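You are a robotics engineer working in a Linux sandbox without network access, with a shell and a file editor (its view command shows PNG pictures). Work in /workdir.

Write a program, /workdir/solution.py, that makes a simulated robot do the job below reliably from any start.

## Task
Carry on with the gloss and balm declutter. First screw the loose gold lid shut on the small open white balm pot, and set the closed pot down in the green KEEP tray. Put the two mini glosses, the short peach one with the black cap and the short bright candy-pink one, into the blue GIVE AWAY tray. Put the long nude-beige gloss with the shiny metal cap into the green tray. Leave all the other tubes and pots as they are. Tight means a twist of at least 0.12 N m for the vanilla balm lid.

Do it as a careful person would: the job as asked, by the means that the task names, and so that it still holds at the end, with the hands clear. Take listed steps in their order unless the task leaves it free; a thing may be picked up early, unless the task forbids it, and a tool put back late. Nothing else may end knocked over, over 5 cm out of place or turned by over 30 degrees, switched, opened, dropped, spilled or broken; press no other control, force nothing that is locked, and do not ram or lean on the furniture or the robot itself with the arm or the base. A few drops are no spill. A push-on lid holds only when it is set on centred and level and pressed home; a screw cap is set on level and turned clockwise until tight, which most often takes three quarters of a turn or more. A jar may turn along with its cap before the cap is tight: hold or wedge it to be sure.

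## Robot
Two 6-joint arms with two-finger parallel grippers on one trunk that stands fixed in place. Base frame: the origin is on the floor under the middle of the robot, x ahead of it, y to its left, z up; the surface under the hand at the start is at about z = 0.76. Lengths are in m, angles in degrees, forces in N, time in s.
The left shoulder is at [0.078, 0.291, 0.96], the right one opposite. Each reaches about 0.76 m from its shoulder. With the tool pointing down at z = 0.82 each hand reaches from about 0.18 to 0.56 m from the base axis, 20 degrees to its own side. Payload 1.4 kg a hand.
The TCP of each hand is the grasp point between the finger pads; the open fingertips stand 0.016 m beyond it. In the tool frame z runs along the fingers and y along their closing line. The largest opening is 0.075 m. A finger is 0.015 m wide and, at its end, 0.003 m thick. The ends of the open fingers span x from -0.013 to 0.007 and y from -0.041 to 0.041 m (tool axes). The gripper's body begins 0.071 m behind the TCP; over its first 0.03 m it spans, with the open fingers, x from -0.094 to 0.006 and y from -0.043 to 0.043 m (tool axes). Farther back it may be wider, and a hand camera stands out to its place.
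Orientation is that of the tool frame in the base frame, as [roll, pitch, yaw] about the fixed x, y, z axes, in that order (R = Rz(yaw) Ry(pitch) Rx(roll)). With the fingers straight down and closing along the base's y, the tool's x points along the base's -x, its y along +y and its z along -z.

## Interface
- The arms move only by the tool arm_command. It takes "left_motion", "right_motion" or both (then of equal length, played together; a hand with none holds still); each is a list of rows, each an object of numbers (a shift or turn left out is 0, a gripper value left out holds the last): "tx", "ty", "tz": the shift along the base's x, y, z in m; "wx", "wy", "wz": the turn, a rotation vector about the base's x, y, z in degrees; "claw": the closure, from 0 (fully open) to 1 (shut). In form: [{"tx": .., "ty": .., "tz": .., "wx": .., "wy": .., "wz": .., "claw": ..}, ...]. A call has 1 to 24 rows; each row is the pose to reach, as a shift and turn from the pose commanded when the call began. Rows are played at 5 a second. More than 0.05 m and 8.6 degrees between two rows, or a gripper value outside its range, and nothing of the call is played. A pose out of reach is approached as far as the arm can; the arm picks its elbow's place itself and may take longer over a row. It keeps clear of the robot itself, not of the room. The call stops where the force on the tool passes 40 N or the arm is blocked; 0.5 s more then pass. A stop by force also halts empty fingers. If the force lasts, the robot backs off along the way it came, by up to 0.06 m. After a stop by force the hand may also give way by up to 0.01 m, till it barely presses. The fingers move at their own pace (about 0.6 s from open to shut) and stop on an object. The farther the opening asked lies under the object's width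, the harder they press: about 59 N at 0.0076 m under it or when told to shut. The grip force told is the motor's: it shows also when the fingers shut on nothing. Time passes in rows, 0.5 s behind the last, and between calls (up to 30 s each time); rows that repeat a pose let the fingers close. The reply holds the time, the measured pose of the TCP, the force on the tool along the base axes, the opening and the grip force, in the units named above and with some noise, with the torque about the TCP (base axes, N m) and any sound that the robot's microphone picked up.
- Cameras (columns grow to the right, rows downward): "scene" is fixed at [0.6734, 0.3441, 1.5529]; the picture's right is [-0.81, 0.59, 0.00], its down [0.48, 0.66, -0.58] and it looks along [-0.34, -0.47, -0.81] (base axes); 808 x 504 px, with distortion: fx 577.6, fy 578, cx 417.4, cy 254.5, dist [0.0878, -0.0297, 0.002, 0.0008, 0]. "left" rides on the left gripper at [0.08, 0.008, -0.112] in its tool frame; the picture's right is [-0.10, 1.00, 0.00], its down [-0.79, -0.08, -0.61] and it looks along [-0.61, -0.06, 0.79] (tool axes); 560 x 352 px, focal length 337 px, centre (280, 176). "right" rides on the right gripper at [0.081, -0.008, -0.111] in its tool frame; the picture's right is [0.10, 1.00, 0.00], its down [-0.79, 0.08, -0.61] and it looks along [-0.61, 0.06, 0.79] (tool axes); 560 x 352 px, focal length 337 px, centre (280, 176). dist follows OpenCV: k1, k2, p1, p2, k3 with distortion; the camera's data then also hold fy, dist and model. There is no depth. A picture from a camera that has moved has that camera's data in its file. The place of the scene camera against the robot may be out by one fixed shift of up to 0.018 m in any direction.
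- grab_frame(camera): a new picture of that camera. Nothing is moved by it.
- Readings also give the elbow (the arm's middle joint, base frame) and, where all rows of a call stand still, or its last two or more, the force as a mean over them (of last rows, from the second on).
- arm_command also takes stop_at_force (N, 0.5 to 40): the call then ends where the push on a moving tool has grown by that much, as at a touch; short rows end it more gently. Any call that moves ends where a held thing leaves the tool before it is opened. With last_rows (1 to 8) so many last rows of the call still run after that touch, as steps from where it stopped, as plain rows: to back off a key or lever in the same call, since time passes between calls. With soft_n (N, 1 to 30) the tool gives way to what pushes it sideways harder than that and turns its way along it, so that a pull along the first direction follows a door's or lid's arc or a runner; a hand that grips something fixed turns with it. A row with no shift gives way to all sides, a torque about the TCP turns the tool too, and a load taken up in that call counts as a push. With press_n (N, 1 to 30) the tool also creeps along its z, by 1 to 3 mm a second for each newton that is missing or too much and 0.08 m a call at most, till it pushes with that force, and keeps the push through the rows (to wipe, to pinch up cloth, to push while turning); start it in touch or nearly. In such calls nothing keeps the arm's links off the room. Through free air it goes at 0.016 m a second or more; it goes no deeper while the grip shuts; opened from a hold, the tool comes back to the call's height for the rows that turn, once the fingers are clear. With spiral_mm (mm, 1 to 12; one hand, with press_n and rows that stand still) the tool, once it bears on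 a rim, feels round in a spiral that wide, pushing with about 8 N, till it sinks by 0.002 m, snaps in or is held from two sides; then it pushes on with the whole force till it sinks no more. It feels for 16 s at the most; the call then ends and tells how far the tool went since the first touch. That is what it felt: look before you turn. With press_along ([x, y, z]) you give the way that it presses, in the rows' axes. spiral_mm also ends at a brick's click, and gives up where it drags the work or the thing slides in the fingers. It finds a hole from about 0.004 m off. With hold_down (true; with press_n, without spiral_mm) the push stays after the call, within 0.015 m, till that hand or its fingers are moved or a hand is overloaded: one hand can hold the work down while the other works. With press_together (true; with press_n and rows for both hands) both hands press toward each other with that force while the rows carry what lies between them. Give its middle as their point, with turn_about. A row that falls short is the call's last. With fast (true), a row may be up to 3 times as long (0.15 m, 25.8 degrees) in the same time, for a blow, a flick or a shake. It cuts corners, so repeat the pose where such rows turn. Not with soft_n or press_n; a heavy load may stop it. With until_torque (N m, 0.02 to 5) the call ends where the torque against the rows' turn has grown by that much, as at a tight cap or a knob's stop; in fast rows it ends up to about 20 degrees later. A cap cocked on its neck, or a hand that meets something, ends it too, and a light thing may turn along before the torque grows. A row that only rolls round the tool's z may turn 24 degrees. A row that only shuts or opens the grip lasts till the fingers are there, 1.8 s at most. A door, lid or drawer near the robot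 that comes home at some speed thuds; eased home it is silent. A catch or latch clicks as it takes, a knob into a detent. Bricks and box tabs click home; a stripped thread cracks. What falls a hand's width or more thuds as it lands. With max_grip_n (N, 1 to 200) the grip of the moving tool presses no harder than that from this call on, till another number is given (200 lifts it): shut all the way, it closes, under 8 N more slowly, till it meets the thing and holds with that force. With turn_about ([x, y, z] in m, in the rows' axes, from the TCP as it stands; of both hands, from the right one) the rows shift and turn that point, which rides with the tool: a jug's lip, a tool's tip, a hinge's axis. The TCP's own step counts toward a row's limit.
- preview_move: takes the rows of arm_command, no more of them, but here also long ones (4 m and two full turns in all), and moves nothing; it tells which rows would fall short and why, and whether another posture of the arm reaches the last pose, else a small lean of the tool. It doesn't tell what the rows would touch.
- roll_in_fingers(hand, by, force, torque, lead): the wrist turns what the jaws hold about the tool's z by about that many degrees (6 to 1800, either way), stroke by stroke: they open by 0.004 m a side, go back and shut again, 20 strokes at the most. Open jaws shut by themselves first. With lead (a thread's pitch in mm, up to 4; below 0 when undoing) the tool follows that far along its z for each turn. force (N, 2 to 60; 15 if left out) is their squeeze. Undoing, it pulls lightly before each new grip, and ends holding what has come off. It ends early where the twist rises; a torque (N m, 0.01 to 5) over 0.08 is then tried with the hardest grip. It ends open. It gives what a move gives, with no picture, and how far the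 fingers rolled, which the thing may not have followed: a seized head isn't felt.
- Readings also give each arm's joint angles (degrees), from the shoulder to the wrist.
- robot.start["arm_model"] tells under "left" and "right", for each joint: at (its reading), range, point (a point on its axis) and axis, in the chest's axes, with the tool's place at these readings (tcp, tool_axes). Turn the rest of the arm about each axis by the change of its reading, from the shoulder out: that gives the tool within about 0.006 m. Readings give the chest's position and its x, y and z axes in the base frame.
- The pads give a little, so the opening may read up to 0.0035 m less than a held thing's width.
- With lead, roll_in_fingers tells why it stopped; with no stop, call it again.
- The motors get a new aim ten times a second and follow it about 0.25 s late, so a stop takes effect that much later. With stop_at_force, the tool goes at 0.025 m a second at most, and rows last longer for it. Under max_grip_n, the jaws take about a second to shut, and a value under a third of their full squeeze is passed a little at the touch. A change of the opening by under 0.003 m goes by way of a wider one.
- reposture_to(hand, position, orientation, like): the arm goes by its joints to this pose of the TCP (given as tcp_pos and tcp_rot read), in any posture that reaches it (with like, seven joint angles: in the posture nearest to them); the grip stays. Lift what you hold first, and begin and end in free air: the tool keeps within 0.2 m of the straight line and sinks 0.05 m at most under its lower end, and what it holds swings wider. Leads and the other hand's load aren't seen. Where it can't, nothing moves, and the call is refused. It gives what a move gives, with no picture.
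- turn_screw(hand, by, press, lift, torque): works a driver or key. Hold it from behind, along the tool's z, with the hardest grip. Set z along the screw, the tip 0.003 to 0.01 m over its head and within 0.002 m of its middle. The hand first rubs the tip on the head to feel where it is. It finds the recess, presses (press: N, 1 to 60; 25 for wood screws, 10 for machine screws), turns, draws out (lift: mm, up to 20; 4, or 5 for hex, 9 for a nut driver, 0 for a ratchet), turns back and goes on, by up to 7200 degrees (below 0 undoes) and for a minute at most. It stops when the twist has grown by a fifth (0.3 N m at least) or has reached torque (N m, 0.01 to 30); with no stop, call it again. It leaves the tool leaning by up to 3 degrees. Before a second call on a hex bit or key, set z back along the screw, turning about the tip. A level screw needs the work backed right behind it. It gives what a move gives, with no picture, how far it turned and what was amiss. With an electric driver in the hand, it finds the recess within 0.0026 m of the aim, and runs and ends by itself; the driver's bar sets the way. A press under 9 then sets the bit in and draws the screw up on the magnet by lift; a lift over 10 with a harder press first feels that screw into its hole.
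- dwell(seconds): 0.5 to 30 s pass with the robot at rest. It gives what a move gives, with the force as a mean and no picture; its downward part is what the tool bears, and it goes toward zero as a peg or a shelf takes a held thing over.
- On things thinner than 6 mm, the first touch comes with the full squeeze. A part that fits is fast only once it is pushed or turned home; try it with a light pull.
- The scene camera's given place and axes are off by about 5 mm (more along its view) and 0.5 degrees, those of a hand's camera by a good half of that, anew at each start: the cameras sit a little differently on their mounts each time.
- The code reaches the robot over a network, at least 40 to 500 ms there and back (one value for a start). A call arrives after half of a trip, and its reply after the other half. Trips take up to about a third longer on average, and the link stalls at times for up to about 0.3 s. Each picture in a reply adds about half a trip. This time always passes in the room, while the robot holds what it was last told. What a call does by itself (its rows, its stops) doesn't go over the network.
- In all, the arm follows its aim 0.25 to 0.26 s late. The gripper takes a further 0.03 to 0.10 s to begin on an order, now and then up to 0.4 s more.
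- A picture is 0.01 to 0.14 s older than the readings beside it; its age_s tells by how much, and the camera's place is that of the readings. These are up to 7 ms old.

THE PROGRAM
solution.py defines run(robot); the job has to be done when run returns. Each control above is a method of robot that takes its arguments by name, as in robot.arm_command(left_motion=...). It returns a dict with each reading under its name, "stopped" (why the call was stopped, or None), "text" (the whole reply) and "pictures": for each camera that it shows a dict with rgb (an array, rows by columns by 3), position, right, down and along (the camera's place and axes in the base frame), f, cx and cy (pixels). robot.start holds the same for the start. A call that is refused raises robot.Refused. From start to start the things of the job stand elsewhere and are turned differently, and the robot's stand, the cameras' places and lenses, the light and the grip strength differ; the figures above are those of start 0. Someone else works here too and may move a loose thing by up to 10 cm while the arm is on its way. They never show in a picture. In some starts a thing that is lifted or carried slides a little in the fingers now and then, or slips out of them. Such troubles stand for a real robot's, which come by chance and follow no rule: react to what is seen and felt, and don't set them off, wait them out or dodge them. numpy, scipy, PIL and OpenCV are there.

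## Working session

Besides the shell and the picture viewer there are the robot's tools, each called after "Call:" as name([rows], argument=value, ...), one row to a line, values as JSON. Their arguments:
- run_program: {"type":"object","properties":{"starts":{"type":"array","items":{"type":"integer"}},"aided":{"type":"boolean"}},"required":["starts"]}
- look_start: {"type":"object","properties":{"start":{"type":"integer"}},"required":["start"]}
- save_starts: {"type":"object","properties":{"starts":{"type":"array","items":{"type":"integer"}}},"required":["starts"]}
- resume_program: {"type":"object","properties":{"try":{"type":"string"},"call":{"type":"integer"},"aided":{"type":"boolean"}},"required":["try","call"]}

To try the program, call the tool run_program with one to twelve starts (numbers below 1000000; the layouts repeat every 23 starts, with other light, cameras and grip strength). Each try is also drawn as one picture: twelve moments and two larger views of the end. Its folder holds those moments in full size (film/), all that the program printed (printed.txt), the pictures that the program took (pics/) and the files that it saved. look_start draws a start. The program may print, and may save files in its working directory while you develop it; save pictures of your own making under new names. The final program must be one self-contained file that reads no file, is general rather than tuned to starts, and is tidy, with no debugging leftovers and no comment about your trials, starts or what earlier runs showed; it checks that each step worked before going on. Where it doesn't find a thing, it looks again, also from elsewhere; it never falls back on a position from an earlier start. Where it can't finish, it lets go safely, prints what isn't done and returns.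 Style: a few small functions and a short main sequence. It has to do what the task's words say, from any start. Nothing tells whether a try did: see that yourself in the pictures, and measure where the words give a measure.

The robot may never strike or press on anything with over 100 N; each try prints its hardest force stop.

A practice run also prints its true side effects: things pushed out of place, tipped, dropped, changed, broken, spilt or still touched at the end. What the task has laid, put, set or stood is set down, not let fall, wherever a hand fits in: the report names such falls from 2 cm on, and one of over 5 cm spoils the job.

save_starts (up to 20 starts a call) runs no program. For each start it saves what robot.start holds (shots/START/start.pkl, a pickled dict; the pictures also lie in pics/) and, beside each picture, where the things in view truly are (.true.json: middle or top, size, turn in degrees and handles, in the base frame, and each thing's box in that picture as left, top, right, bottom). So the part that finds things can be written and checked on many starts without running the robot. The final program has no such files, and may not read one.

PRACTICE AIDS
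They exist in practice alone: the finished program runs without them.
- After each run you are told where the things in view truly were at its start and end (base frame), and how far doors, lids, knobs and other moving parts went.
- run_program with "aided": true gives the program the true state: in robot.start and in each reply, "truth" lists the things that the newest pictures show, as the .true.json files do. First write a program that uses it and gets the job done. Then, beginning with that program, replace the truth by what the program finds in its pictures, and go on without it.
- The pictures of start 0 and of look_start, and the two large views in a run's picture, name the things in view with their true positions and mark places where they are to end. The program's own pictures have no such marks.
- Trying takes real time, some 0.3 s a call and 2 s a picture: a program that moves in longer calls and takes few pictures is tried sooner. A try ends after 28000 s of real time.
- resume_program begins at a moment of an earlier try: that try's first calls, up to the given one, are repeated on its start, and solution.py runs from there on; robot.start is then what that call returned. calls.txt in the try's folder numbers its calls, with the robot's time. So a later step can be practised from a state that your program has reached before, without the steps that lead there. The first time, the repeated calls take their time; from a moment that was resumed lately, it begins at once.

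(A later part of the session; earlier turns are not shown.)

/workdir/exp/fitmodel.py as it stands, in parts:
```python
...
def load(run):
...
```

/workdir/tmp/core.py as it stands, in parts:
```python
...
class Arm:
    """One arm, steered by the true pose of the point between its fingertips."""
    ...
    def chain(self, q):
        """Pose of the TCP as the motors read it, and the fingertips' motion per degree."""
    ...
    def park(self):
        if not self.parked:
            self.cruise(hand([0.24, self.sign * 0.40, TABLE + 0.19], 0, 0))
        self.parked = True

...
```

View /workdir/runs/053_start286/film.png

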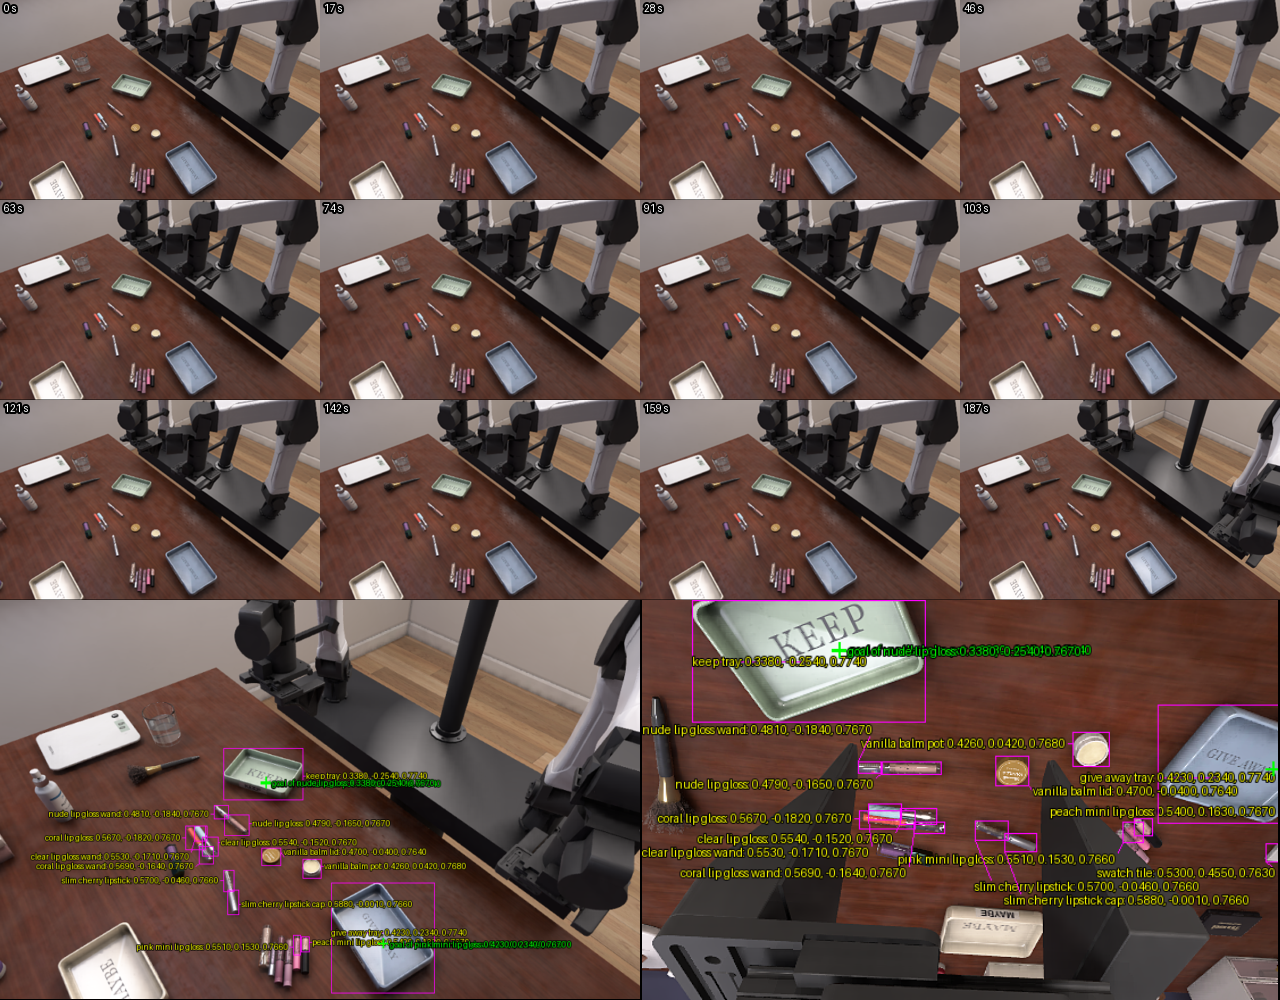

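```bash
cd /workdir; cat src/00_head.py src/10_arm.py
```

```text
"""Gloss and balm declutter.

Each arm first measures its own errors from the wood grain that its hand camera sees.
Every thing is then found by colour and shape, looked at from close by, gripped with the
fingertips and carried low over the table. Lengths are in m and angles in degrees.
"""
from contextlib import suppress
from dataclasses import dataclass
from functools import cached_property
from itertools import chain, combinations, product
from typing import NamedTuple

import cv2
import numpy as np
from scipy.ndimage import map_coordinates
from scipy.optimize import least_squares, minimize
from scipy.spatial.transform import Rotation

TABLE = 0.76
UP = np.array([0.0, 0.0, 1.0])


class Setback(Exception):
    """A step did not work and may be tried again."""


class Overload(Setback):
    """The arm has stopped at its force limit."""


# ---------------------------------------------------------------- geometry

def turn(vector):
    return cv2.Rodrigues(np.radians(np.asarray(vector, float)))[0]


def pose(position, rotation=np.eye(3)):
    result = np.eye(4)
    result[:3, :3], result[:3, 3] = rotation, position
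    return result


def gap(goal, start):
    """Shift and turn, in base axes, that lead from one pose to another."""
    spin = Rotation.from_matrix(goal[:3, :3] @ start[:3, :3].T).as_rotvec(degrees=True)
    return np.r_[goal[:3, 3] - start[:3, 3], spin]


def moved(start, shift, spin=(0, 0, 0)):
    return pose(start[:3, 3] + shift, turn(spin) @ start[:3, :3])


def lifted(start, z):
    return moved(start, UP * (z - start[2, 3]))


def transform(matrix, points):
    """Apply a pose, a homography or a camera matrix to rows of points."""
    result = points @ matrix[:, :-1].T + matrix[:, -1]
    return result[..., :-1] / result[..., -1:]


def hand(position, yaw, lean, roll=0.0):
    """Pose of fingertips that point down, leaning out towards the heading yaw."""
    return pose(position, turn(UP * yaw) @ turn([roll, 0, 0]) @ turn([0, 180 - lean, 0]))


def heading(vector):
    return np.degrees(np.arctan2(vector[1], vector[0]))


def nearest(angle, target, period):
    return target + (angle - target + period / 2) % period - period / 2


def apart(first, second):
    return np.linalg.norm(first[:2, 3] - second[:2, 3])


def along(angle):
    return np.array([np.cos(np.radians(angle)), np.sin(np.radians(angle)), 0.0])


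# ---------------------------------------------------------------- arms

OPENING = 0.075
TIP = pose([0.003, 0, 0.016])
JOINTS = [0, 1, 3, 4, 5, 6]  # the third of the seven readings never changes
ROW_KEYS = ["tx", "ty", "tz", "wx", "wy", "wz"]
CRUISE = TABLE + 0.045
LEAST_ELBOW = 26  # a straighter arm sways
MARGIN = np.array([2, 2, 3.5, 1.5, 2, 2])
STIFFNESS = np.radians([80, 80, 80, 10, 10, 10])
DEAD_BAND = np.array([0.17, 0.7, 0.45, 0.3, 0.3, 0.28])
SHOULDER_LAG = 9.4  # with more, the arm counts as blocked
BACKLASH = np.array([0.14, 0.02, 0.02, 0.02, 0.08, 0.05])
# Spread of the errors: joint zeros, sag under weight, base height and tilt, camera mount.
ERROR_SPREAD = np.r_[0.01, 1, 1, 2, 2, 2, 0.01, 1, 1, 3, 3, 0.01, 0.003, 0.5, 0.5, [0.003] * 3, [0.4] * 3]


class Arm:
    """One arm, steered by the true pose of the point between its fingertips."""

    def __init__(self, robot, side):
        model = robot.start["arm_model"][side]
        chest = pose(robot.start["chest position"], np.transpose(robot.start["chest axes"]))
        self.robot, self.side = robot, side
        self.sign = 1 if side == "left" else -1
        self.zero = np.array(model["at"])[JOINTS]
        self.limits = np.array(model["range"])[JOINTS].T
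        self.limits[0, 2] = LEAST_ELBOW
        self.pivots = transform(chest, np.array(model["point"])[JOINTS])
        self.axes = np.array(model["axis"])[JOINTS] @ chest[:3, :3].T
        self.home = chest @ pose(model["tcp"], Rotation.from_matrix(np.transpose(model["tool_axes"])).as_matrix())
        self.error = np.zeros(len(ERROR_SPREAD))
        self.q, self.aim, self.slack = self.zero, self.zero, np.zeros(6)
        self.load, self.origin, self.parked, self.woods = None, None, False, []
        self.habit = 0  # the yaw that the hand prefers, from the arm's own bearing
        self.read(robot.start)

    def read(self, reply):
        q = np.array(reply[self.side + "_joint angles"])[JOINTS]
        angles = Rotation.from_euler("xyz", reply[self.side + "_tcp_rot"], degrees=True)
        self.tcp = pose(reply[self.side + "_tcp_pos"], angles.as_matrix())
        self.slack = np.clip(self.slack + q - self.q, -BACKLASH, BACKLASH)
        self.q, self.reply, self.width = q, reply, reply[self.side + "_width"]

    def chain(self, q):
        """Pose of the TCP as the motors read it, and the fingertips' motion per degree."""
        frame, pivots, axes = np.eye(4), [], []
        for pivot, axis, angle in zip(self.pivots, self.axes, q - self.zero):
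            pivots.append(transform(frame, pivot))
            axes.append(frame[:3, :3] @ axis)
            rotation = turn(axis * angle)
            frame = frame @ pose(pivot - rotation @ pivot, rotation)
        tcp = frame @ self.home
        levers = np.cross(axes, (tcp @ TIP)[:3, 3] - np.array(pivots))
        return tcp, np.vstack([np.radians(levers.T), np.transpose(axes)])

    def true_angles(self, q):
        """Joint angles with the errors of their zeros and the sag under the hand's weight."""
        tcp, jacobian = self.chain(q)
        centre = tcp[:3, :3] @ [-0.045, 0, -0.14]
        weight = np.degrees(jacobian[2]) + np.cross(jacobian[3:].T, centre)[:, 2]
        return q + self.error[:6] + self.error[6:12] * weight

    def correction(self, q, slack):
        """Transform from where the hand is read to where it truly is."""
        tilt = turn([*self.error[13:15], 0])
        base = pose(self.pivots[0] - tilt @ self.pivots[0] + UP * self.error[12], tilt)
        return base @ self.chain(self.true_angles(q) - slack)[0] @ np.linalg.inv(self.chain(q)[0])

    def tip(self):
        return self.correction(self.q, self.slack) @ self.tcp @ TIP

    def bears(self):
        """Whether the hand presses on something below it."""
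        return self.reply[self.side + "_force"][2] > 9

    def solve(self, goal, q, margin=1.0):
        """Joint angles that bring the fingertips to a pose, or None if it is out of reach."""
        rounding = np.linalg.inv(self.chain(self.q)[0]) @ self.tcp
        low, high = self.limits[0] + margin * MARGIN, self.limits[1] - margin * MARGIN
        for _ in range(20):
            tcp, jacobian = self.chain(q)
            miss = gap(goal, self.correction(q, self.slack) @ tcp @ rounding @ TIP)
            if np.abs(miss[:3]).max() < 5e-5 and np.abs(miss[3:]).max() < 0.02:
                return q
            step = np.linalg.lstsq(jacobian, miss, rcond=None)[0]
            q = np.clip(q + step / max(1, np.abs(step).max() / 25), low, high)
        return None

    def effort(self, goal):
        """How awkward it is to come to a pose from above, by the hand's tilt and twist and the elbow's straightness."""
        q = self.solve(lifted(goal, max(goal[2, 3], CRUISE)), self.zero, margin=2)
        if q is None:
            return np.inf
        tilt, twist = np.degrees(np.arccos(-goal[2, 2].clip(-1, 1))), abs(q[5] - self.sign * self.habit)
        return tilt + 2 * max(0, tilt - 32) + 0.8 * max(0, 56 - q[2]) + 2 * max(0, 45 - q[2]) + 0.06 * twist

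    def bearing(self, place):
        return heading(place[:2, 3] - self.pivots[0, :2])

    def distance(self, place):
        return apart(place, pose(self.pivots[0]))

    def send(self, aims, opening=None, **options):
        """Command a row for each set of joint angles."""
        start = self.chain(self.aim)[0]
        rows = [dict(zip(ROW_KEYS, gap(self.chain(aim)[0], start).tolist())) for aim in aims]
        if opening is not None:
            rows = [dict(row, claw=float(np.clip(1 - opening / OPENING, 0, 1))) for row in rows]
        try:
            self.read(self.robot.arm_command(**{self.side + "_motion": rows}, **options))
        except self.robot.Refused as refusal:
            raise Setback(refusal) from refusal
        self.aim, self.parked = aims[-1], False
        trouble = self.reply["stopped"] or next((key for key in self.reply if "out of reach" in key), None)
        if trouble:
            self.relax()
            raise (Overload if "force" in trouble else Setback)(trouble)

    def relax(self):
        """Make the commanded pose the measured one."""
        self.aim = self.q
        with suppress(self.robot.Refused):
            self.read(self.robot.reposture_to(hand=self.side, position=self.reply[self.side + "_tcp_pos"],
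                                              orientation=self.reply[self.side + "_tcp_rot"],
                                              like=self.reply[self.side + "_joint angles"]))

    def follow(self, path, **options):
        """Run through joint angles, leading each joint by its friction."""
        start, previous, lead, aims = self.q, self.q, self.aim - self.q, []
        for q, rest in zip(path, np.abs(path[-1] - np.array([self.q] + path[:-1]))):
            wanted = np.where(q > previous, DEAD_BAND, -DEAD_BAND)
            if np.abs(path[-1] - start).max() < 2:
                wanted = np.where((lead / wanted > 1) & (lead / wanted < 2), lead, wanted)
            lead = lead + np.clip(wanted - lead, -0.35, 0.35) * (np.maximum(rest, np.abs(path[-1] - start)) > 0.04)
            aims.append(q + lead)
            previous = q
        self.send(aims, **options)

    def posture(self, tip):
        """Place, yaw, lean and roll of the fingertips, with the yaw on the wrist's own side."""
        yaw, roll, pitch = Rotation.from_matrix(tip[:3, :3] @ turn([0, 180, 0])).as_euler("ZXY", degrees=True)
        return np.r_[tip[:3, 3], nearest(yaw, self.bearing(tip), 360), -pitch, roll]

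    def move(self, goal, step=0.025, **options):
        """Go straight to a pose, easing in and out."""
        start, end, q = self.posture(self.tip()), self.posture(goal), self.solve(goal, self.zero)
        if q is None:
            raise Setback("a pose is out of reach")
        rows = max(np.linalg.norm((end - start)[:3]) / step, (np.abs(q - self.q) / [4, 3, 4, 4.5, 4.5, 4.5]).max(),
                   np.linalg.norm(gap(goal, self.tip())[3:]) / 4.5)
        legs = int(rows / 22) + 1
        count = max(6, int(rows / legs) + 3)
        path = [self.q]
        for share in np.add.outer(range(legs), 0.5 - 0.5 * np.cos(np.pi * np.arange(1, count + 1) / count)).flat:
            x, y, z, *angles = start + (end - start) * share / legs
            path.append(self.solve(hand([x, y, z], *angles), path[-1], margin=0.5))
            if path[-1] is None:
                raise Setback("the way is out of reach")
        for leg in range(legs):
            self.follow(path[1 + leg * count:1 + (leg + 1) * count], **options)

    def settle(self, goal, sideways=0.0007, upright=0.0012):
        """Creep to a pose against the joints' friction, mostly with the wrist; tell if it got near."""
        def there():
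            miss = gap(goal, self.tip())
            return np.linalg.norm(miss[:2]) < sideways and abs(miss[2]) < upright

        weights = 1 / np.array([0.0002, 0.0002, 0.0005, 0.7, 0.7, 0.7])
        for gain in np.geomspace(1, 0.5, 16):
            if there():
                self.rest()
            if there() or self.bears():
                break
            jacobian = self.chain(self.q)[1]
            system = np.vstack([jacobian * weights[:, None], np.diag([10, 20, 8, 2.5, 2.5, 2.5])])
            step = np.linalg.lstsq(system, np.r_[gap(goal, self.tip()) * weights, np.zeros(6)], rcond=None)[0]
            step *= gain * (np.linalg.norm(jacobian[:3] * step, axis=0) > 0.0002)
            step += np.sign(step) * np.maximum(0, 0.55 * gain * DEAD_BAND - np.sign(step) * (self.aim - self.q))
            self.send([self.aim + step * share for share in (0.3, 0.7, 1, 1)])
        return np.linalg.norm(gap(goal, self.tip())[:3]) < 0.003

    def twist(self, angle, force, pull):
        """Turn the grip about the upright while pressing down; tell the torque that then holds the wrist back."""
        def press(q):
            lags = -np.degrees(self.chain(self.true_angles(q))[1][2]) / STIFFNESS
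            return lags * min(force, SHOULDER_LAG / lags[1])

        shares = [0.2, 0.4, 0.6, 0.8, 1, 1]
        self.send([self.aim + (self.q + press(self.q) - self.aim) * share for share in shares])
        start, path = self.tip(), [self.q]
        for share in np.linspace(0, 1, 24)[1:]:
            path.append(self.solve(moved(start, pull * min(1, 3 * share), UP * angle * share), path[-1], margin=0.5))
            if path[-1] is None:
                self.relax()
                raise Setback("the turn is out of reach")
        leads = np.clip(np.diff(path, axis=0) / 0.1, -1, 1) * DEAD_BAND * [1, 0, 1, 1, 1, 1]
        self.send([q + lead + press(q) for q, lead in zip(path[1:], leads)])
        torque = STIFFNESS[5] * (abs(self.aim[5] - self.q[5]) - DEAD_BAND[5])
        self.send([self.aim + (self.q - self.aim) * share for share in shares])
        return torque

    def rise(self):
        if self.tip()[2, 3] < CRUISE - 0.008:
            self.move(lifted(self.tip(), CRUISE), step=0.008)

    def cruise(self, goal, **options):
        """Go to a pose well above the table, drawing the hand in on the way if need be."""
        self.rise()
        try:
            self.move(goal, **options)
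        except Setback as setback:
            if "way is out of reach" not in str(setback):
                raise
            bearing = self.bearing((self.tip() + goal) / 2)
            self.move(lifted(hand(self.pivots[0] + 0.42 * along(bearing), bearing, 15), goal[2, 3]), **options)
            self.move(goal)

    def travel(self, goal, **options):
        """Go to any pose, by way of the cruising height unless it is close by."""
        far = apart(goal, self.tip()) > 0.012 or np.linalg.norm(gap(goal, self.tip())[3:]) > 15
        if far:
            self.cruise(lifted(goal, max(goal[2, 3], CRUISE)), **options)
        if not far or goal[2, 3] < CRUISE - 0.002:
            self.move(goal, step=0.008, **options)

    def park(self):
        if not self.parked:
            self.cruise(hand([0.24, self.sign * 0.40, TABLE + 0.19], 0, 0))
        self.parked = True

    def grip(self, opening, **options):
        self.send([self.aim] * 5, opening, **options)

    def rest(self):
        """Wait till the hand no longer sways."""
        for _ in range(6):
            before = self.tcp
            self.read(self.robot.dwell(seconds=0.5))
            if np.linalg.norm((self.tcp - before)[:3, 3]) < 0.0004:
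                return

    def look(self):
        self.rest()
        return View(self.robot.grab_frame(camera=self.side)["pictures"][self.side], self)
```

Call:
save_starts(starts=[286,289,296,283])

```text
shots/286: start.pkl, pics/000_scene.true.json, pics/000_right.true.json, pics/000_left.true.json
shots/289: start.pkl, pics/000_scene.true.json, pics/000_right.true.json, pics/000_left.true.json
shots/296: start.pkl, pics/000_scene.true.json, pics/000_right.true.json, pics/000_left.true.json
shots/283: start.pkl, pics/000_scene.true.json, pics/000_right.true.json, pics/000_left.true.json
```

```bash
cd /workdir; cat src/70_main.py; cat exp/grips.py; ls shots
```

```text
# ---------------------------------------------------------------- the job

ATTEMPTS = 8
STOWING = [(CLOSED, KEEP), (PEACH, GIVE), (PINK, GIVE), (NUDE, KEEP)]


def recover(desk):
    """Put back what a hand still holds, come clear of the table, and look from another side next."""
    desk.views = []
    for arm in desk.arms:
        arm.habit = {0: 35, 35: -35, -35: 0}[arm.habit]
        arm.rest()
        with suppress(Setback):
            put_back(arm)
        if not arm.parked:
            with suppress(Setback):
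                let_go(arm)
                arm.rise()


def achieve(step, desk, *things):
    """Repeat a step till it finds its work done."""
    for _ in range(ATTEMPTS):
        try:
            if step(desk, *things):
                return True
        except Setback as setback:
            print("Trying again:", setback)
            recover(desk)
    return False


def run(robot):
    desk = Desk(robot)
    if not achieve(close_pot, desk):
        print("Not done: the lid is not tight on the balm pot.")
    jobs = STOWING if CLOSED in desk.places else STOWING[1:]
    stowed = [job for job in jobs if achieve(stow, desk, *job)]
    for thing, tray in STOWING:
        if (thing, tray) not in stowed or not achieve(stow, desk, thing, tray):
            print(f"Not done: the {thing.name} is not in the {tray.name}.")
    with suppress(Setback):
        desk.take(None)
# grips.py : which grips the planner takes in each layout, with and without the tray term (true places, no errors)
import sys,json,glob,pickle,time,numpy as np
sys.path.insert(0,'/workdir/tmp')
import core
from core import *
real=core.crowding
for s in map(int,sys.argv[1:]):
    T={}
    for f in glob.glob('/workdir/shots/%d/**/*.true.json'%s,recursive=True):
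        d=json.load(open(f)); d=d if isinstance(d,list) else d.get('things',d)
        for t in d:
            if 'centre' in t: T[t['name']]=t
    class R: start=pickle.load(open('/workdir/shots/%d/start.pkl'%s,'rb'))
    desk=Desk(R); P=lambda n,o=0: pose([*T[n]['centre'][:2],TABLE],turn(UP*(T[n]['yaw']+o)))
    desk.places={KEEP:P('keep tray'),GIVE:P('give away tray')}
    out=[]
    for th,pl,tr in [(CLOSED,pose([0.37,-0.03,TABLE]),KEEP),(PEACH,P('peach mini lip gloss',90),GIVE),(NUDE,P('nude lip gloss',90)@pose([0.015,0,0]),KEEP)]:
        if th is CLOSED: pl=pose([*T['vanilla balm pot']['centre'][:2],TABLE])
        end=desk.places[tr]@TRAY_FLOOR@pose([*th.slot,0]); o=[]
        for f in (lambda *a:0,real):
            core.crowding=f
            (e,g),arm=min(((plan(desk,a,th,pl,end),a) for a in desk.arms),key=lambda x:x[0][0])
            if not np.isfinite(e): o.append('-'); continue
            ep=end_pose(desk,arm,th,end,g); c=[1000*max(real(t,p,th.width+SPARE) for t in desk.trays()) for p in(grip_pose(th,pl,*g),ep)]
            o.append('%s %d,%d>%d,%d c%d,%d'%(arm.side[0],g[1],g[2],*arm.posture(ep)[4:].round(),*c))
        out.append(th.name.split()[0]+' '+' / '.join(o))
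    print(s,' | '.join(out),flush=True)
0
1
10
11
12
13
14
15
16
17
18
19
2
20
21
22
23
24
25
26
27
28
283
286
289
29
296
3
30
31
32
33
34
35
36
37
38
39
4
5
6
7
8
9
```

```bash
cd /workdir; cat src/50_handling.py src/60_lid.py
```

```text
# ---------------------------------------------------------------- handling things

LEANS = range(0, 41, 4)
TRAY_FLOOR = pose(UP * 0.004)
FINGER_ROOM = disc(0.012, 0)
SPARE = 0.018  # by which the jaws open wider than a thing
CLOSE_BY = 0.37  # up to here from its shoulder an arm can press with its whole force
TRUNK_ROOM = 0.345  # nearer to the trunk the hand cannot turn freely


class Desk:
    """The two arms, and where each thing was last seen."""

    def __init__(self, robot):
        self.robot, self.places, self.views = robot, {}, []
        self.arms = [Arm(robot, "left"), Arm(robot, "right")]

    def take(self, arm):
        """Clear the table for one arm."""
        for other in self.arms:
            if other is not arm:
                other.park()
        return arm

    def survey(self):
        """Pictures of the whole table, taken anew after any setback."""
        if not self.views:
            for arm in self.arms:
                views = sweep(self.take(arm))
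                if not arm.error.any():
                    calibrate(arm, views)
                self.views += views
        return self.views

    def find(self, thing):
        """Roughly where a thing is."""
        if thing not in self.places:
            places = sightings(self.survey(), thing)
            if not places:
                self.take(None)
                places = [detect(View(self.robot.grab_frame(camera="scene")["pictures"]["scene"]), thing)]
            self.note(thing, places[0])
        return self.places[thing]

    def trays(self):
        return [self.places[tray] for tray in (KEEP, GIVE) if tray in self.places]

    def note(self, thing, place):
        if place is None:
            self.places.pop(thing, None)
            raise Setback(f"the {thing.name} is not to be seen")
        inside = thing.width and any(lies_in(tray, place) for tray in self.trays())
        self.places[thing] = lifted(place, TABLE + (TRAY_FLOOR[2, 3] if inside else 0))

    def watch(self, arm, thing, aim, tolerance, opening=OPENING):
        """Follow a thing with the hand till it lies where the hand was aimed."""
        for _ in range(5):
            place = self.find(thing)
            self.take(arm).travel(aim(place), opening=opening if arm.load is None else None)
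            view = arm.look()
            self.note(thing, detect(view, thing, place))
            if apart(place, self.places[thing]) < tolerance:
                return view
        raise Setback(f"the {thing.name} does not keep its place")

    def inspect(self, arm, thing):
        """Look at a thing and its surroundings from above."""
        return self.watch(arm, thing, lambda place: overhead(arm, place), 0.035)

    def nearest_arm(self, *things):
        return min(self.arms, key=lambda arm: max(arm.distance(self.find(thing)) for thing in things))


def overhead(arm, place):
    """The easiest pose from which an arm's camera sees a place and its surroundings."""
    poses = [hand(place[:3, 3], arm.bearing(place) + arm.habit, lean) for lean in range(-8, 33, 8)]
    return min((near @ pose([0.04, 0, -0.13]) for near in poses), key=arm.effort)


def grip_pose(thing, place, yaw, lean, roll):
    """Pose of the fingertips round a thing, just clear of what it lies on."""
    if thing.turns:
        yaw = nearest(heading(place[:3, 0]) + thing.yaw, yaw, 180)
    height = 0.0025 + 0.003 * np.sin(np.radians(lean)) + 0.015 * np.sin(np.radians(abs(roll)))
    return hand(place[:3, 3] + UP * height - along(yaw) * (0.002 if thing.yaw else 0), yaw, lean, roll)


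def crowding(tray, tip, opening):
    """By how much the fingers come too near to the wall of a tray, on the fingertips' side of it."""
    points = transform(np.linalg.inv(tray) @ tip @ np.linalg.inv(TIP), np.vstack(fingers(opening)))
    excess = np.abs(points[points[:, 2] < TRAY_BODY[:, 2].max() + 0.002, :2]) - [0.073, 0.0455]
    outside = np.linalg.norm(np.maximum(excess, 0), axis=1) + np.minimum(excess.max(1), 0) - 0.011
    return np.max(0.007 + (outside if lies_in(tray, tip) else -outside), initial=0)


def best_grip(desk, arm, thing, place, leans, view=None):
    """Effort, and yaw, lean and roll, of the easiest grip clear of the trays, and of all else that a picture shows."""
    bearing, options = arm.bearing(place), []
    yaws = bearing + np.arange(-90, 91, 15)
    if thing.turns:
        yaws = {nearest(heading(place[:3, 0]) + thing.yaw, bearing + side, 180) for side in (-40, 40)}
    for yaw, lean, roll in product(yaws, leans, range(-12, 13, 4) if thing is NUDE else [0]):
        tip = grip_pose(thing, place, yaw, lean, roll)
        effort = arm.effort(tip) + sum(1500 * crowding(tray, tip, thing.width + SPARE) for tray in desk.trays())
        if view:
            effort += sum(40 * clutter(view, moved(place, along(yaw + side) * (thing.width / 2 + 0.012)), FINGER_ROOM)
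                          for side in (-90, 90))
        options.append((effort, (yaw, lean, roll)))
    return min(options)


def end_leans(thing, lean):
    """A tube that is held by its ends may roll on the way; all else must stay level."""
    return LEANS if thing.yaw else [lean]


def plan(desk, arm, thing, start, end, view=None):
    """Effort and grip with which an arm can carry a thing from one place to another."""
    options = []
    for lean in LEANS:
        effort, grip = best_grip(desk, arm, thing, start, [lean], view)
        if np.isfinite(effort):
            effort += best_grip(desk, arm, thing, end, end_leans(thing, lean))[0]
        options.append((effort, grip))
    return min(options)


def end_pose(desk, arm, thing, place, grip):
    """Pose of the fingertips that stands a held thing in a place."""
    return grip_pose(thing, place, *best_grip(desk, arm, thing, place, end_leans(thing, grip[1]))[1])


def close_jaws(arm, thing, goal):
    """Creep the last bit round a thing and grip it."""
    arm.move(goal, step=0.003)
    if not arm.settle(goal, 0.001):
        raise Setback(f"the fingers do not get round the {thing.name}")
    arm.grip(0)
    if not -0.0042 < arm.width - thing.width < 0.0015:
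        raise Setback(f"the fingers missed the {thing.name}")
    arm.origin = arm.tip()


def pick(desk, arm, thing, grip):
    """Take up a thing; tell its pose against the fingertips."""
    def aim(height):
        return lambda place: moved(grip_pose(thing, place, *grip), UP * height)

    desk.watch(arm, thing, aim(0.04), 0.012)
    desk.watch(arm, thing, aim(0.024), 0.005, opening=thing.width + SPARE)
    goal = aim(0)(desk.places[thing])
    above = goal @ pose([0, 0, -0.009])
    arm.move(above, step=0.004)
    arm.settle(above, 0.0012, 0.002)
    close_jaws(arm, thing, goal)
    hold = np.linalg.inv(arm.tip()) @ desk.places.pop(thing)
    arm.load = transform(hold, 1.1 * np.vstack([part.corners for part in thing.parts]))
    arm.rise()
    return hold


def let_go(arm, spare=0.016):
    arm.load = arm.origin = None
    arm.grip(arm.width + spare)


def set_down(arm, goal):
    """Lower what is held till it stands, let go and come away."""
    above = moved(goal, UP * 0.009)
    arm.travel(above)
    arm.settle(above, 0.002, 0.002)
    if not arm.bears():
        arm.move(goal, step=0.003)
    let_go(arm, 0.012)
    arm.rise()


def put_back(arm):
    """Stand what a hand still holds where it was taken up."""
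    if arm.origin is not None and arm.width > 0.005:
        set_down(arm, arm.origin)


def room_map(views, vacated):
    """How far round each cell of the map most pictures show the bare table, with one outline counting as bare."""
    def flat(view, image):
        return cv2.warpPerspective(image, view.plane(TABLE) @ MAP, MAP_SIZE, flags=cv2.WARP_INVERSE_MAP)

    bare = np.uint8(sum(flat(view, view.share("wood") - 0.6 * view.clear) for view in views) > 0)
    cv2.fillConvexPoly(bare, cv2.convexHull(np.int32(transform(np.linalg.inv(MAP), vacated[:, :2]))), 1)
    return cv2.distanceTransform(cv2.medianBlur(bare, 5), cv2.DIST_L2, 5) * MAP[0, 0]


def free_spot(desk, thing, workers, carriers):
    """A bare place on the table that some arms can all reach, and where one of some others has room to work."""
    def cost(spot):
        column, row = np.int32(transform(np.linalg.inv(MAP), spot[:2, 3]))
        spare = room[row, column] - thing.halo.max()
        near, far = min(arm.distance(spot) for arm in workers), max(arm.distance(spot) for arm in carriers)
        clearance = min((apart(spot, desk.places[other]) for other in desk.places if other is not thing), default=1)
        shortfalls = [0.02 - spare, 0.045 - spare, 0.065 - clearance, far - 0.5, near - CLOSE_BY, 0.31 - near]
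        return np.maximum(0, shortfalls) @ [50, 6, 50, 20, 14, 3] + apart(spot, place)

    place = desk.find(thing)
    room = room_map(desk.survey(), transform(place, thing.halo * 1.2))
    cells = product(np.arange(0.26, 0.56, 0.01), np.arange(-0.36, 0.361, 0.01))
    return min((pose([x, y, TABLE], place[:3, :3]) for x, y in cells if np.hypot(x, y) > TRUNK_ROOM), key=cost)


def bring_near(desk, thing, arm, workers):
    """Carry a thing into an arm's reach and towards one of some workers; tell whether it had to be moved."""
    place = desk.find(thing)
    carrier = min(desk.arms, key=lambda other: best_grip(desk, other, thing, place, LEANS)[0] + 25 * (other is not arm))
    spot = free_spot(desk, thing, workers, [carrier, arm])
    if apart(spot, place) < 0.015:
        return False
    if apart(spot, place) > 0.06:
        desk.take(carrier).travel(overhead(carrier, spot), opening=OPENING)
        if clutter(carrier.look(), spot, disc(thing.halo.max() + 0.015, 0)) > 0.2:
            raise Setback("the chosen spot is no longer free")
    view = desk.inspect(carrier, thing)
    effort, grip = plan(desk, carrier, thing, desk.places[thing], spot, view)
    if not np.isfinite(effort):
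        raise Setback(f"the {thing.name} is out of reach")
    pick(desk, carrier, thing, grip)
    set_down(carrier, end_pose(desk, carrier, thing, spot, grip))
    desk.note(thing, spot)
    return True


def slot_in(view, tray, thing):
    """The emptier of a thing's two places in a tray, in the tray's axes."""
    slot = TRAY_FLOOR @ pose([*thing.slot, 0])
    outline = slab(np.ptp(thing.halo[:, 0]), max(0.04, np.ptp(thing.halo[:, 1])), 0)
    contents = view.share("beige pearl candy mauve gold cream black")
    return min(slot, HALF_TURN @ slot, key=lambda slot: area(view, tray @ slot, outline, contents))


def stow(desk, thing, tray):
    """Bring a thing one carry nearer to its tray; tell whether it already lies in there."""
    arm = desk.nearest_arm(tray)
    view = desk.inspect(arm, tray)
    if detect(view, thing, desk.places.get(thing), desk.places[tray]) is not None:
        return True
    slot = slot_in(view, desk.places[tray], thing)
    arm = min(desk.arms, key=lambda arm: plan(desk, arm, thing, desk.find(thing), desk.places[tray] @ slot)[0])
    view = desk.inspect(arm, thing)
    effort, grip = plan(desk, arm, thing, desk.places[thing], desk.places[tray] @ slot, view)
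    if not np.isfinite(effort):
        bring_near(desk, thing, desk.nearest_arm(tray), [desk.nearest_arm(tray)])
        return False
    pick(desk, arm, thing, grip)
    desk.watch(arm, tray, lambda place: lifted(end_pose(desk, arm, thing, place @ slot, grip), CRUISE), 0.015)
    set_down(arm, end_pose(desk, arm, thing, desk.places[tray] @ slot, grip))
    desk.note(thing, desk.places[tray] @ slot)
    return False


# ---------------------------------------------------------------- the lid

STROKE = 110
EASY, FIRM = 22, 37  # N that press the pot to the table, to run the lid down and to tighten it
TIGHT = 0.22  # N m; well over the 0.12 asked for, as the wrist's lag is a rough gauge
SHUT = 0.0112  # the lid's lower edge is higher till it is screwed down


def shows_balm(views):
    """Whether the pot stands open, and it is not just glare on its lid or elsewhere that looks like balm."""
    places = sightings(views, POT)
    return len(places) > 1 and 2 * len(places) >= sum(resembles(view, CLOSED, places[0]) for view in views)


def round_lid(arm, pot, height, yaw):
    return hand(pot[:3, 3] + UP * height, arm.bearing(pot) + yaw, 8)


def lay_lid(desk, arm):
    """Carry the lid over to the pot and let it go just above the neck."""
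    def beside(place):
        return end_pose(desk, arm, LID, moved(place, UP * 0.037), grip) @ pose([-0.018, 0, 0])

    view, expected = desk.inspect(arm, LID), desk.find(POT)
    grip = plan(desk, arm, LID, desk.places[LID], expected, view)[1]
    hold = pick(desk, arm, LID, grip)
    desk.watch(arm, POT, beside, 0.006)
    pot, arm.load = desk.places.pop(POT), None
    if apart(pot, expected) > 0.04:
        raise Setback("the pot has been moved")
    arm.move(arm.tip() @ pose([-0.018, 0, 0]))  # so that the lid shows against the table, not against the pot
    lid = detect(arm.look(), LID, pose((arm.tip() @ hold)[:3, 3]))
    if lid is None or apart(lid, arm.tip() @ hold) > 0.012:
        raise Setback("the lid does not sit well in the fingers")
    goal = moved(arm.tip(), gap(pot, lid)[:3] + UP * 0.0195)
    arm.move(moved(goal, UP * 0.003), step=0.004)
    if not arm.settle(goal):
        raise Setback("the lid does not come over the pot")
    let_go(arm)
    desk.note(CLOSED, pot)
    arm.rise()


def seat_lid(desk, arm):
    """Squeeze lid and pot together from two sides, till the lid is level and centred."""
    desk.watch(arm, CLOSED, lambda place: round_lid(arm, place, 0.03, -45), 0.008)
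    widths = [np.inf]
    for yaw in (-45, 45) * 3:
        goal = round_lid(arm, desk.places[CLOSED], 0.005, yaw)
        arm.move(goal, step=0.004)
        arm.settle(goal, 0.002, 0.0015)
        arm.grip(0)
        widths.append(arm.width)
        arm.grip(0.066)
        if max(widths[-2:]) < LID.width - 0.0004:
            return
    raise Setback("the lid does not settle on the pot")


def lid_height(view, pot):
    """Height of the lid's lower edge over the table."""
    gold, body = (np.cumsum(score, axis=1) for score in (2 * view.share("gold") - view.clear, view.score(SHINY)))

    def loss(x):
        return -sum(covered(sums, view.project(disc(0.0195, low, x[2] + 0.009) + pot[:3, 3] + [*x[:2], 0]))
                    for sums, low in [(gold, x[2]), (body, 0)])

    def fit(height):
        options = {"initial_simplex": height * UP + 0.002 * (np.eye(4, 3) - 0.3), "xatol": 5e-5, "fatol": np.inf}
        return minimize(loss, np.zeros(3), method="Nelder-Mead", options=options).x

    return min(fit(0.012), fit(0.017), key=loss)[2]


def stroke(desk, arm, force, spot):
    """Turn the lid clockwise, keeping the pot on its spot; tell the torque and how high the lid stood."""
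    expected = desk.places[CLOSED]
    arm.move(round_lid(arm, expected, 0.0155, STROKE / 2), step=0.004)
    view = arm.look()
    pot = detect(view, CLOSED, expected)
    if pot is None or apart(pot, expected) > 0.012:
        raise Setback("the pot is not between the fingers")
    height = lid_height(view, pot)
    if not 0.005 < height < 0.016:
        raise Setback("the lid does not sit on the pot")
    close_jaws(arm, LID, round_lid(arm, pot, 0.0155, STROKE / 2))
    torque = arm.twist(-STROKE, force, np.clip(gap(spot, pot)[:3], -0.012, 0.012))
    desk.note(CLOSED, pose(arm.tip()[:3, 3]))
    let_go(arm)
    return torque, height


def screw_lid(desk, arm):
    """Run the lid down, then turn it firmly till it stands low and has twice been felt to be tight."""
    spot, force, readings = desk.places[CLOSED], FIRM, []
    for _ in range(3):
        stroke(desk, arm, EASY, spot)
    for _ in range(8):
        try:
            readings.append(stroke(desk, arm, force, spot))
        except Overload:
            put_back(arm)
            force -= 1
            continue
        torques, heights = np.transpose(readings)
        if len(readings) >= 3 and np.sum(torques > TIGHT) >= 2 and np.median(heights[-3:]) < SHUT:
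            return arm.rise()
    raise Setback("the lid is not tight yet")


def close_pot(desk):
    """Stand the pot where an arm can press it down, put the lid on and screw it tight."""
    desk.places.pop(CLOSED, None)
    pot = POT if shows_balm(desk.survey()) else CLOSED
    arm = desk.nearest_arm(LID if pot is POT else CLOSED)
    if pot is POT and apart(desk.find(LID), desk.find(POT)) < LID.width:
        bring_near(desk, LID, arm, desk.arms)
        raise Setback("the lid was leaning on the pot")
    for _ in range(3):
        carried = bring_near(desk, pot, arm, desk.arms)
        if not carried or desk.nearest_arm(pot).distance(desk.places[pot]) < CLOSE_BY + 0.02:
            break
    if pot is POT:
        lay_lid(desk, arm)
    arm = desk.nearest_arm(CLOSED)
    seat_lid(desk, arm)
    screw_lid(desk, arm)
    return True
```

```bash
cd /workdir/exp; cat > park.py <<'EOF'
import sys,glob,pickle,numpy as np
sys.path.insert(0,'/workdir/tmp')
import core
from core import *
np.set_printoptions(precision=1,suppress=True,linewidth=150)
for f in sorted(glob.glob('/workdir/shots/*/start.pkl'),key=lambda f:int(f.split('/')[-2])):
    class R:
        start=pickle.load(open(f,'rb'))
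    out=[]
    for side in ('left','right'):
        a=Arm(R,side)
        sent=[]
        def follow(path,**o): sent.append(path); a.q=path[-1]; a.tcp=a.chain(a.q)[0]
        a.follow=follow
        q0=a.q.copy()
        try: a.park(); r='ok%d'%len(sent)
        except Setback as s: r=str(s)
        out.append('%s %s'%(q0,r))
    print(f.split('/')[-2],*out)
print(a.limits)
EOF
python3 park.py
```

```text
0 [28.  10.1 93.9 76.5 90.4 27.7] ok1 [28.2 10.8 91.9 76.1 90.3 28.2] ok1
1 [28.6 11.4 87.  81.5 89.5 28.5] ok1 [30.4 14.4 88.5 77.  89.6 30.2] ok1
2 [29.4 12.4 90.8 76.5 90.3 29.2] ok1 [30.6 14.5 88.1 76.9 90.3 30.5] ok1
3 [43.4 15.3 87.2 77.3 89.6 43.2] ok1 [30.3 14.1 88.7 76.9 89.5 30.1] ok1
4 [26.3  8.4 85.3 86.9 89.7 26.3] ok1 [31.4 15.9 86.3 77.4 90.4 31.3] ok1
5 [-26.1   5.3  99.8  74.7  90.6 -25.9] ok1 [27.8  9.8 94.  75.6 89.6 27.9] ok1
6 [14.5 11.  92.7 76.7 90.4 14.6] ok1 [43.  14.7 88.1 77.1 90.2 42.8] ok1
7 [-34.7   4.8 100.5  74.4  90.8 -34.4] ok1 [29.  11.8 91.6 76.4 89.8 28.9] ok1
8 [23.3  3.2 90.3 86.3 89.6 23.3] ok1 [42.3 13.  90.1 76.4 89.6 42.3] ok1
9 [33.7 20.2 80.7 78.8 89.4 33.5] ok1 [12.7  8.6 89.  82.2 89.7 12.6] ok1
10 [28.4 10.7 92.9 76.1 90.  28.2] ok1 [26.2  7.1 97.3 75.8 90.4 26.1] ok1
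11 [28.7 11.9 83.7 84.5 90.2 28.5] ok1 [29.3 12.4 90.9 76.4 89.7 29.2] ok1
12 [29.3 12.3 91.1 76.6 89.7 29.1] ok1 [39.5  7.7 86.1 85.9 89.6 39.3] ok1
13 [31.1 16.  80.8 83.1 90.2 30.9] ok1 [40.9 10.3 86.5 82.3 89.5 41. ] ok1
14 [-33.6   5.1  99.9  74.7  90.6 -33.4] ok1 [29.1 12.1 91.2 76.3 89.7 29.1] ok1
15 [33.4 19.6 81.4 78.7 89.5 33.1] ok1 [29.4 12.6 90.7 76.5 89.6 29.3] ok1
16 [26.9  8.1 96.  75.8 89.7 26.7] ok1 [44.7 18.4 77.8 83.5 90.3 44.5] ok1
17 [30.1 14.  89.  76.9 89.6 29.9] ok1 [30.  13.5 89.5 76.8 89.9 29.8] ok1
18 [25.7  6.9 90.9 81.5 89.4 25.7] ok1 [43.  14.5 88.2 77.  90.2 42.8] ok1
19 [39.2  7.  88.5 84.4 89.7 39.1] ok1 [27.7  9.7 94.2 76.  90.3 27.6] ok1
20 [30.9 15.1 87.3 77.2 90.4 30.8] ok1 [27.1  8.4 95.7 75.7 90.3 26.9] ok1
21 [29.4 12.5 90.7 76.6 90.3 29.3] ok1 [32.9 18.7 82.7 78.2 89.6 32.7] ok1
22 [39.4  7.5 89.5 82.9 90.5 39.4] ok1 [16.6 14.  89.1 77.1 89.8 16.7] ok1
23 [30.4 14.3 88.8 77.4 90.4 30. ] ok1 [28.2 10.4 93.2 76.2 90.4 28. ] ok1
24 [39.1  7.4 85.4 87.1 89.5 39. ] ok1 [26.6  8.1 96.2 75.6 89.6 26.6] ok1
25 [29.7 13.1 90.  76.7 89.6 29.6] ok1 [28.2 10.5 93.1 75.8 89.5 28.2] ok1
26 [42.6 13.6 89.4 76.8 90.2 42.4] ok1 [29.1 11.9 91.5 76.4 89.5 28.9] ok1
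27 [16.3 13.6 89.8 77.4 90.1 16.2] ok1 [33.1 19.1 82.1 78.4 90.4 33. ] ok1
28 [41.7 11.9 86.5 81.3 89.4 41.4] ok1 [26.6  8.1 96.1 75.5 89.6 26.7] ok1
29 [15.2 12.2 91.5 77.1 90.1 15.3] ok1 [44.2 17.5 79.3 83.2 90.2 44.2] ok1
30 [-34.7   4.8 100.4  74.4  90.7 -34.4] ok1 [40.8  9.9 88.3 81.6 89.8 40.6] ok1
31 [28.1 10.2 93.5 76.  89.6 27.9] ok1 [42.6 14.4 81.8 82.6 90.3 42.6] ok1
32 [43.3 16.  77.9 85.8 89.4 43.1] ok1 [26.3  7.4 96.8 75.5 89.7 26.3] ok1
33 [28.6 11.8 83.1 84.8 89.5 28.5] ok1 [31.6 16.4 85.8 77.7 90.4 31.4] ok1
34 [-31.1   5.3  89.9  84.6  90.6 -30.7] ok1 [30.  13.6 89.4 76.7 89.9 29.9] ok1
35 [28.2 10.5 93.3 76.2 89.7 28. ] ok1 [42.8 14.2 88.6 77.  90.2 42.7] ok1
36 [28.1 10.4 93.3 76.2 89.7 28. ] ok1 [42.6 13.6 89.1 76.5 90.2 42.6] ok1
37 [-33.5   4.8 100.1  75.   90.6 -33.2] ok1 [40.1  8.7 88.5 82.4 89.6 40.1] ok1
38 [33.7 20.  80.8 78.8 89.5 33.4] ok1 [27.   8.8 95.3 75.7 89.6 27.2] ok1
39 [17.1 14.6 88.1 77.3 90.4 17.2] ok1 [45.  19.1 77.5 83.1 89.5 44.8] ok1
283 [-34.7   4.8 100.3  74.6  90.8 -34.4] ok1 [29.1 12.6 83.5 83.7 90.3 29. ] ok1
286 [40.3  9.  88.6 82.1 89.6 40.1] ok1 [28.8 12.6 79.7 88.  89.7 28.6] the way is out of reach
289 [26.1  7.1 97.1 75.7 89.7 26.2] ok1 [33.3 19.2 81.7 78.3 90.3 33.3] ok1
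296 [39.4  7.9 84.8 87.  90.4 39.3] ok1 [28.4 10.7 92.9 76.2 89.9 28.2] ok1
[[-148.  -88.   26.  -88.    2. -118.]
 [ 173.  118.  175.   88.  178.  118.]]
```

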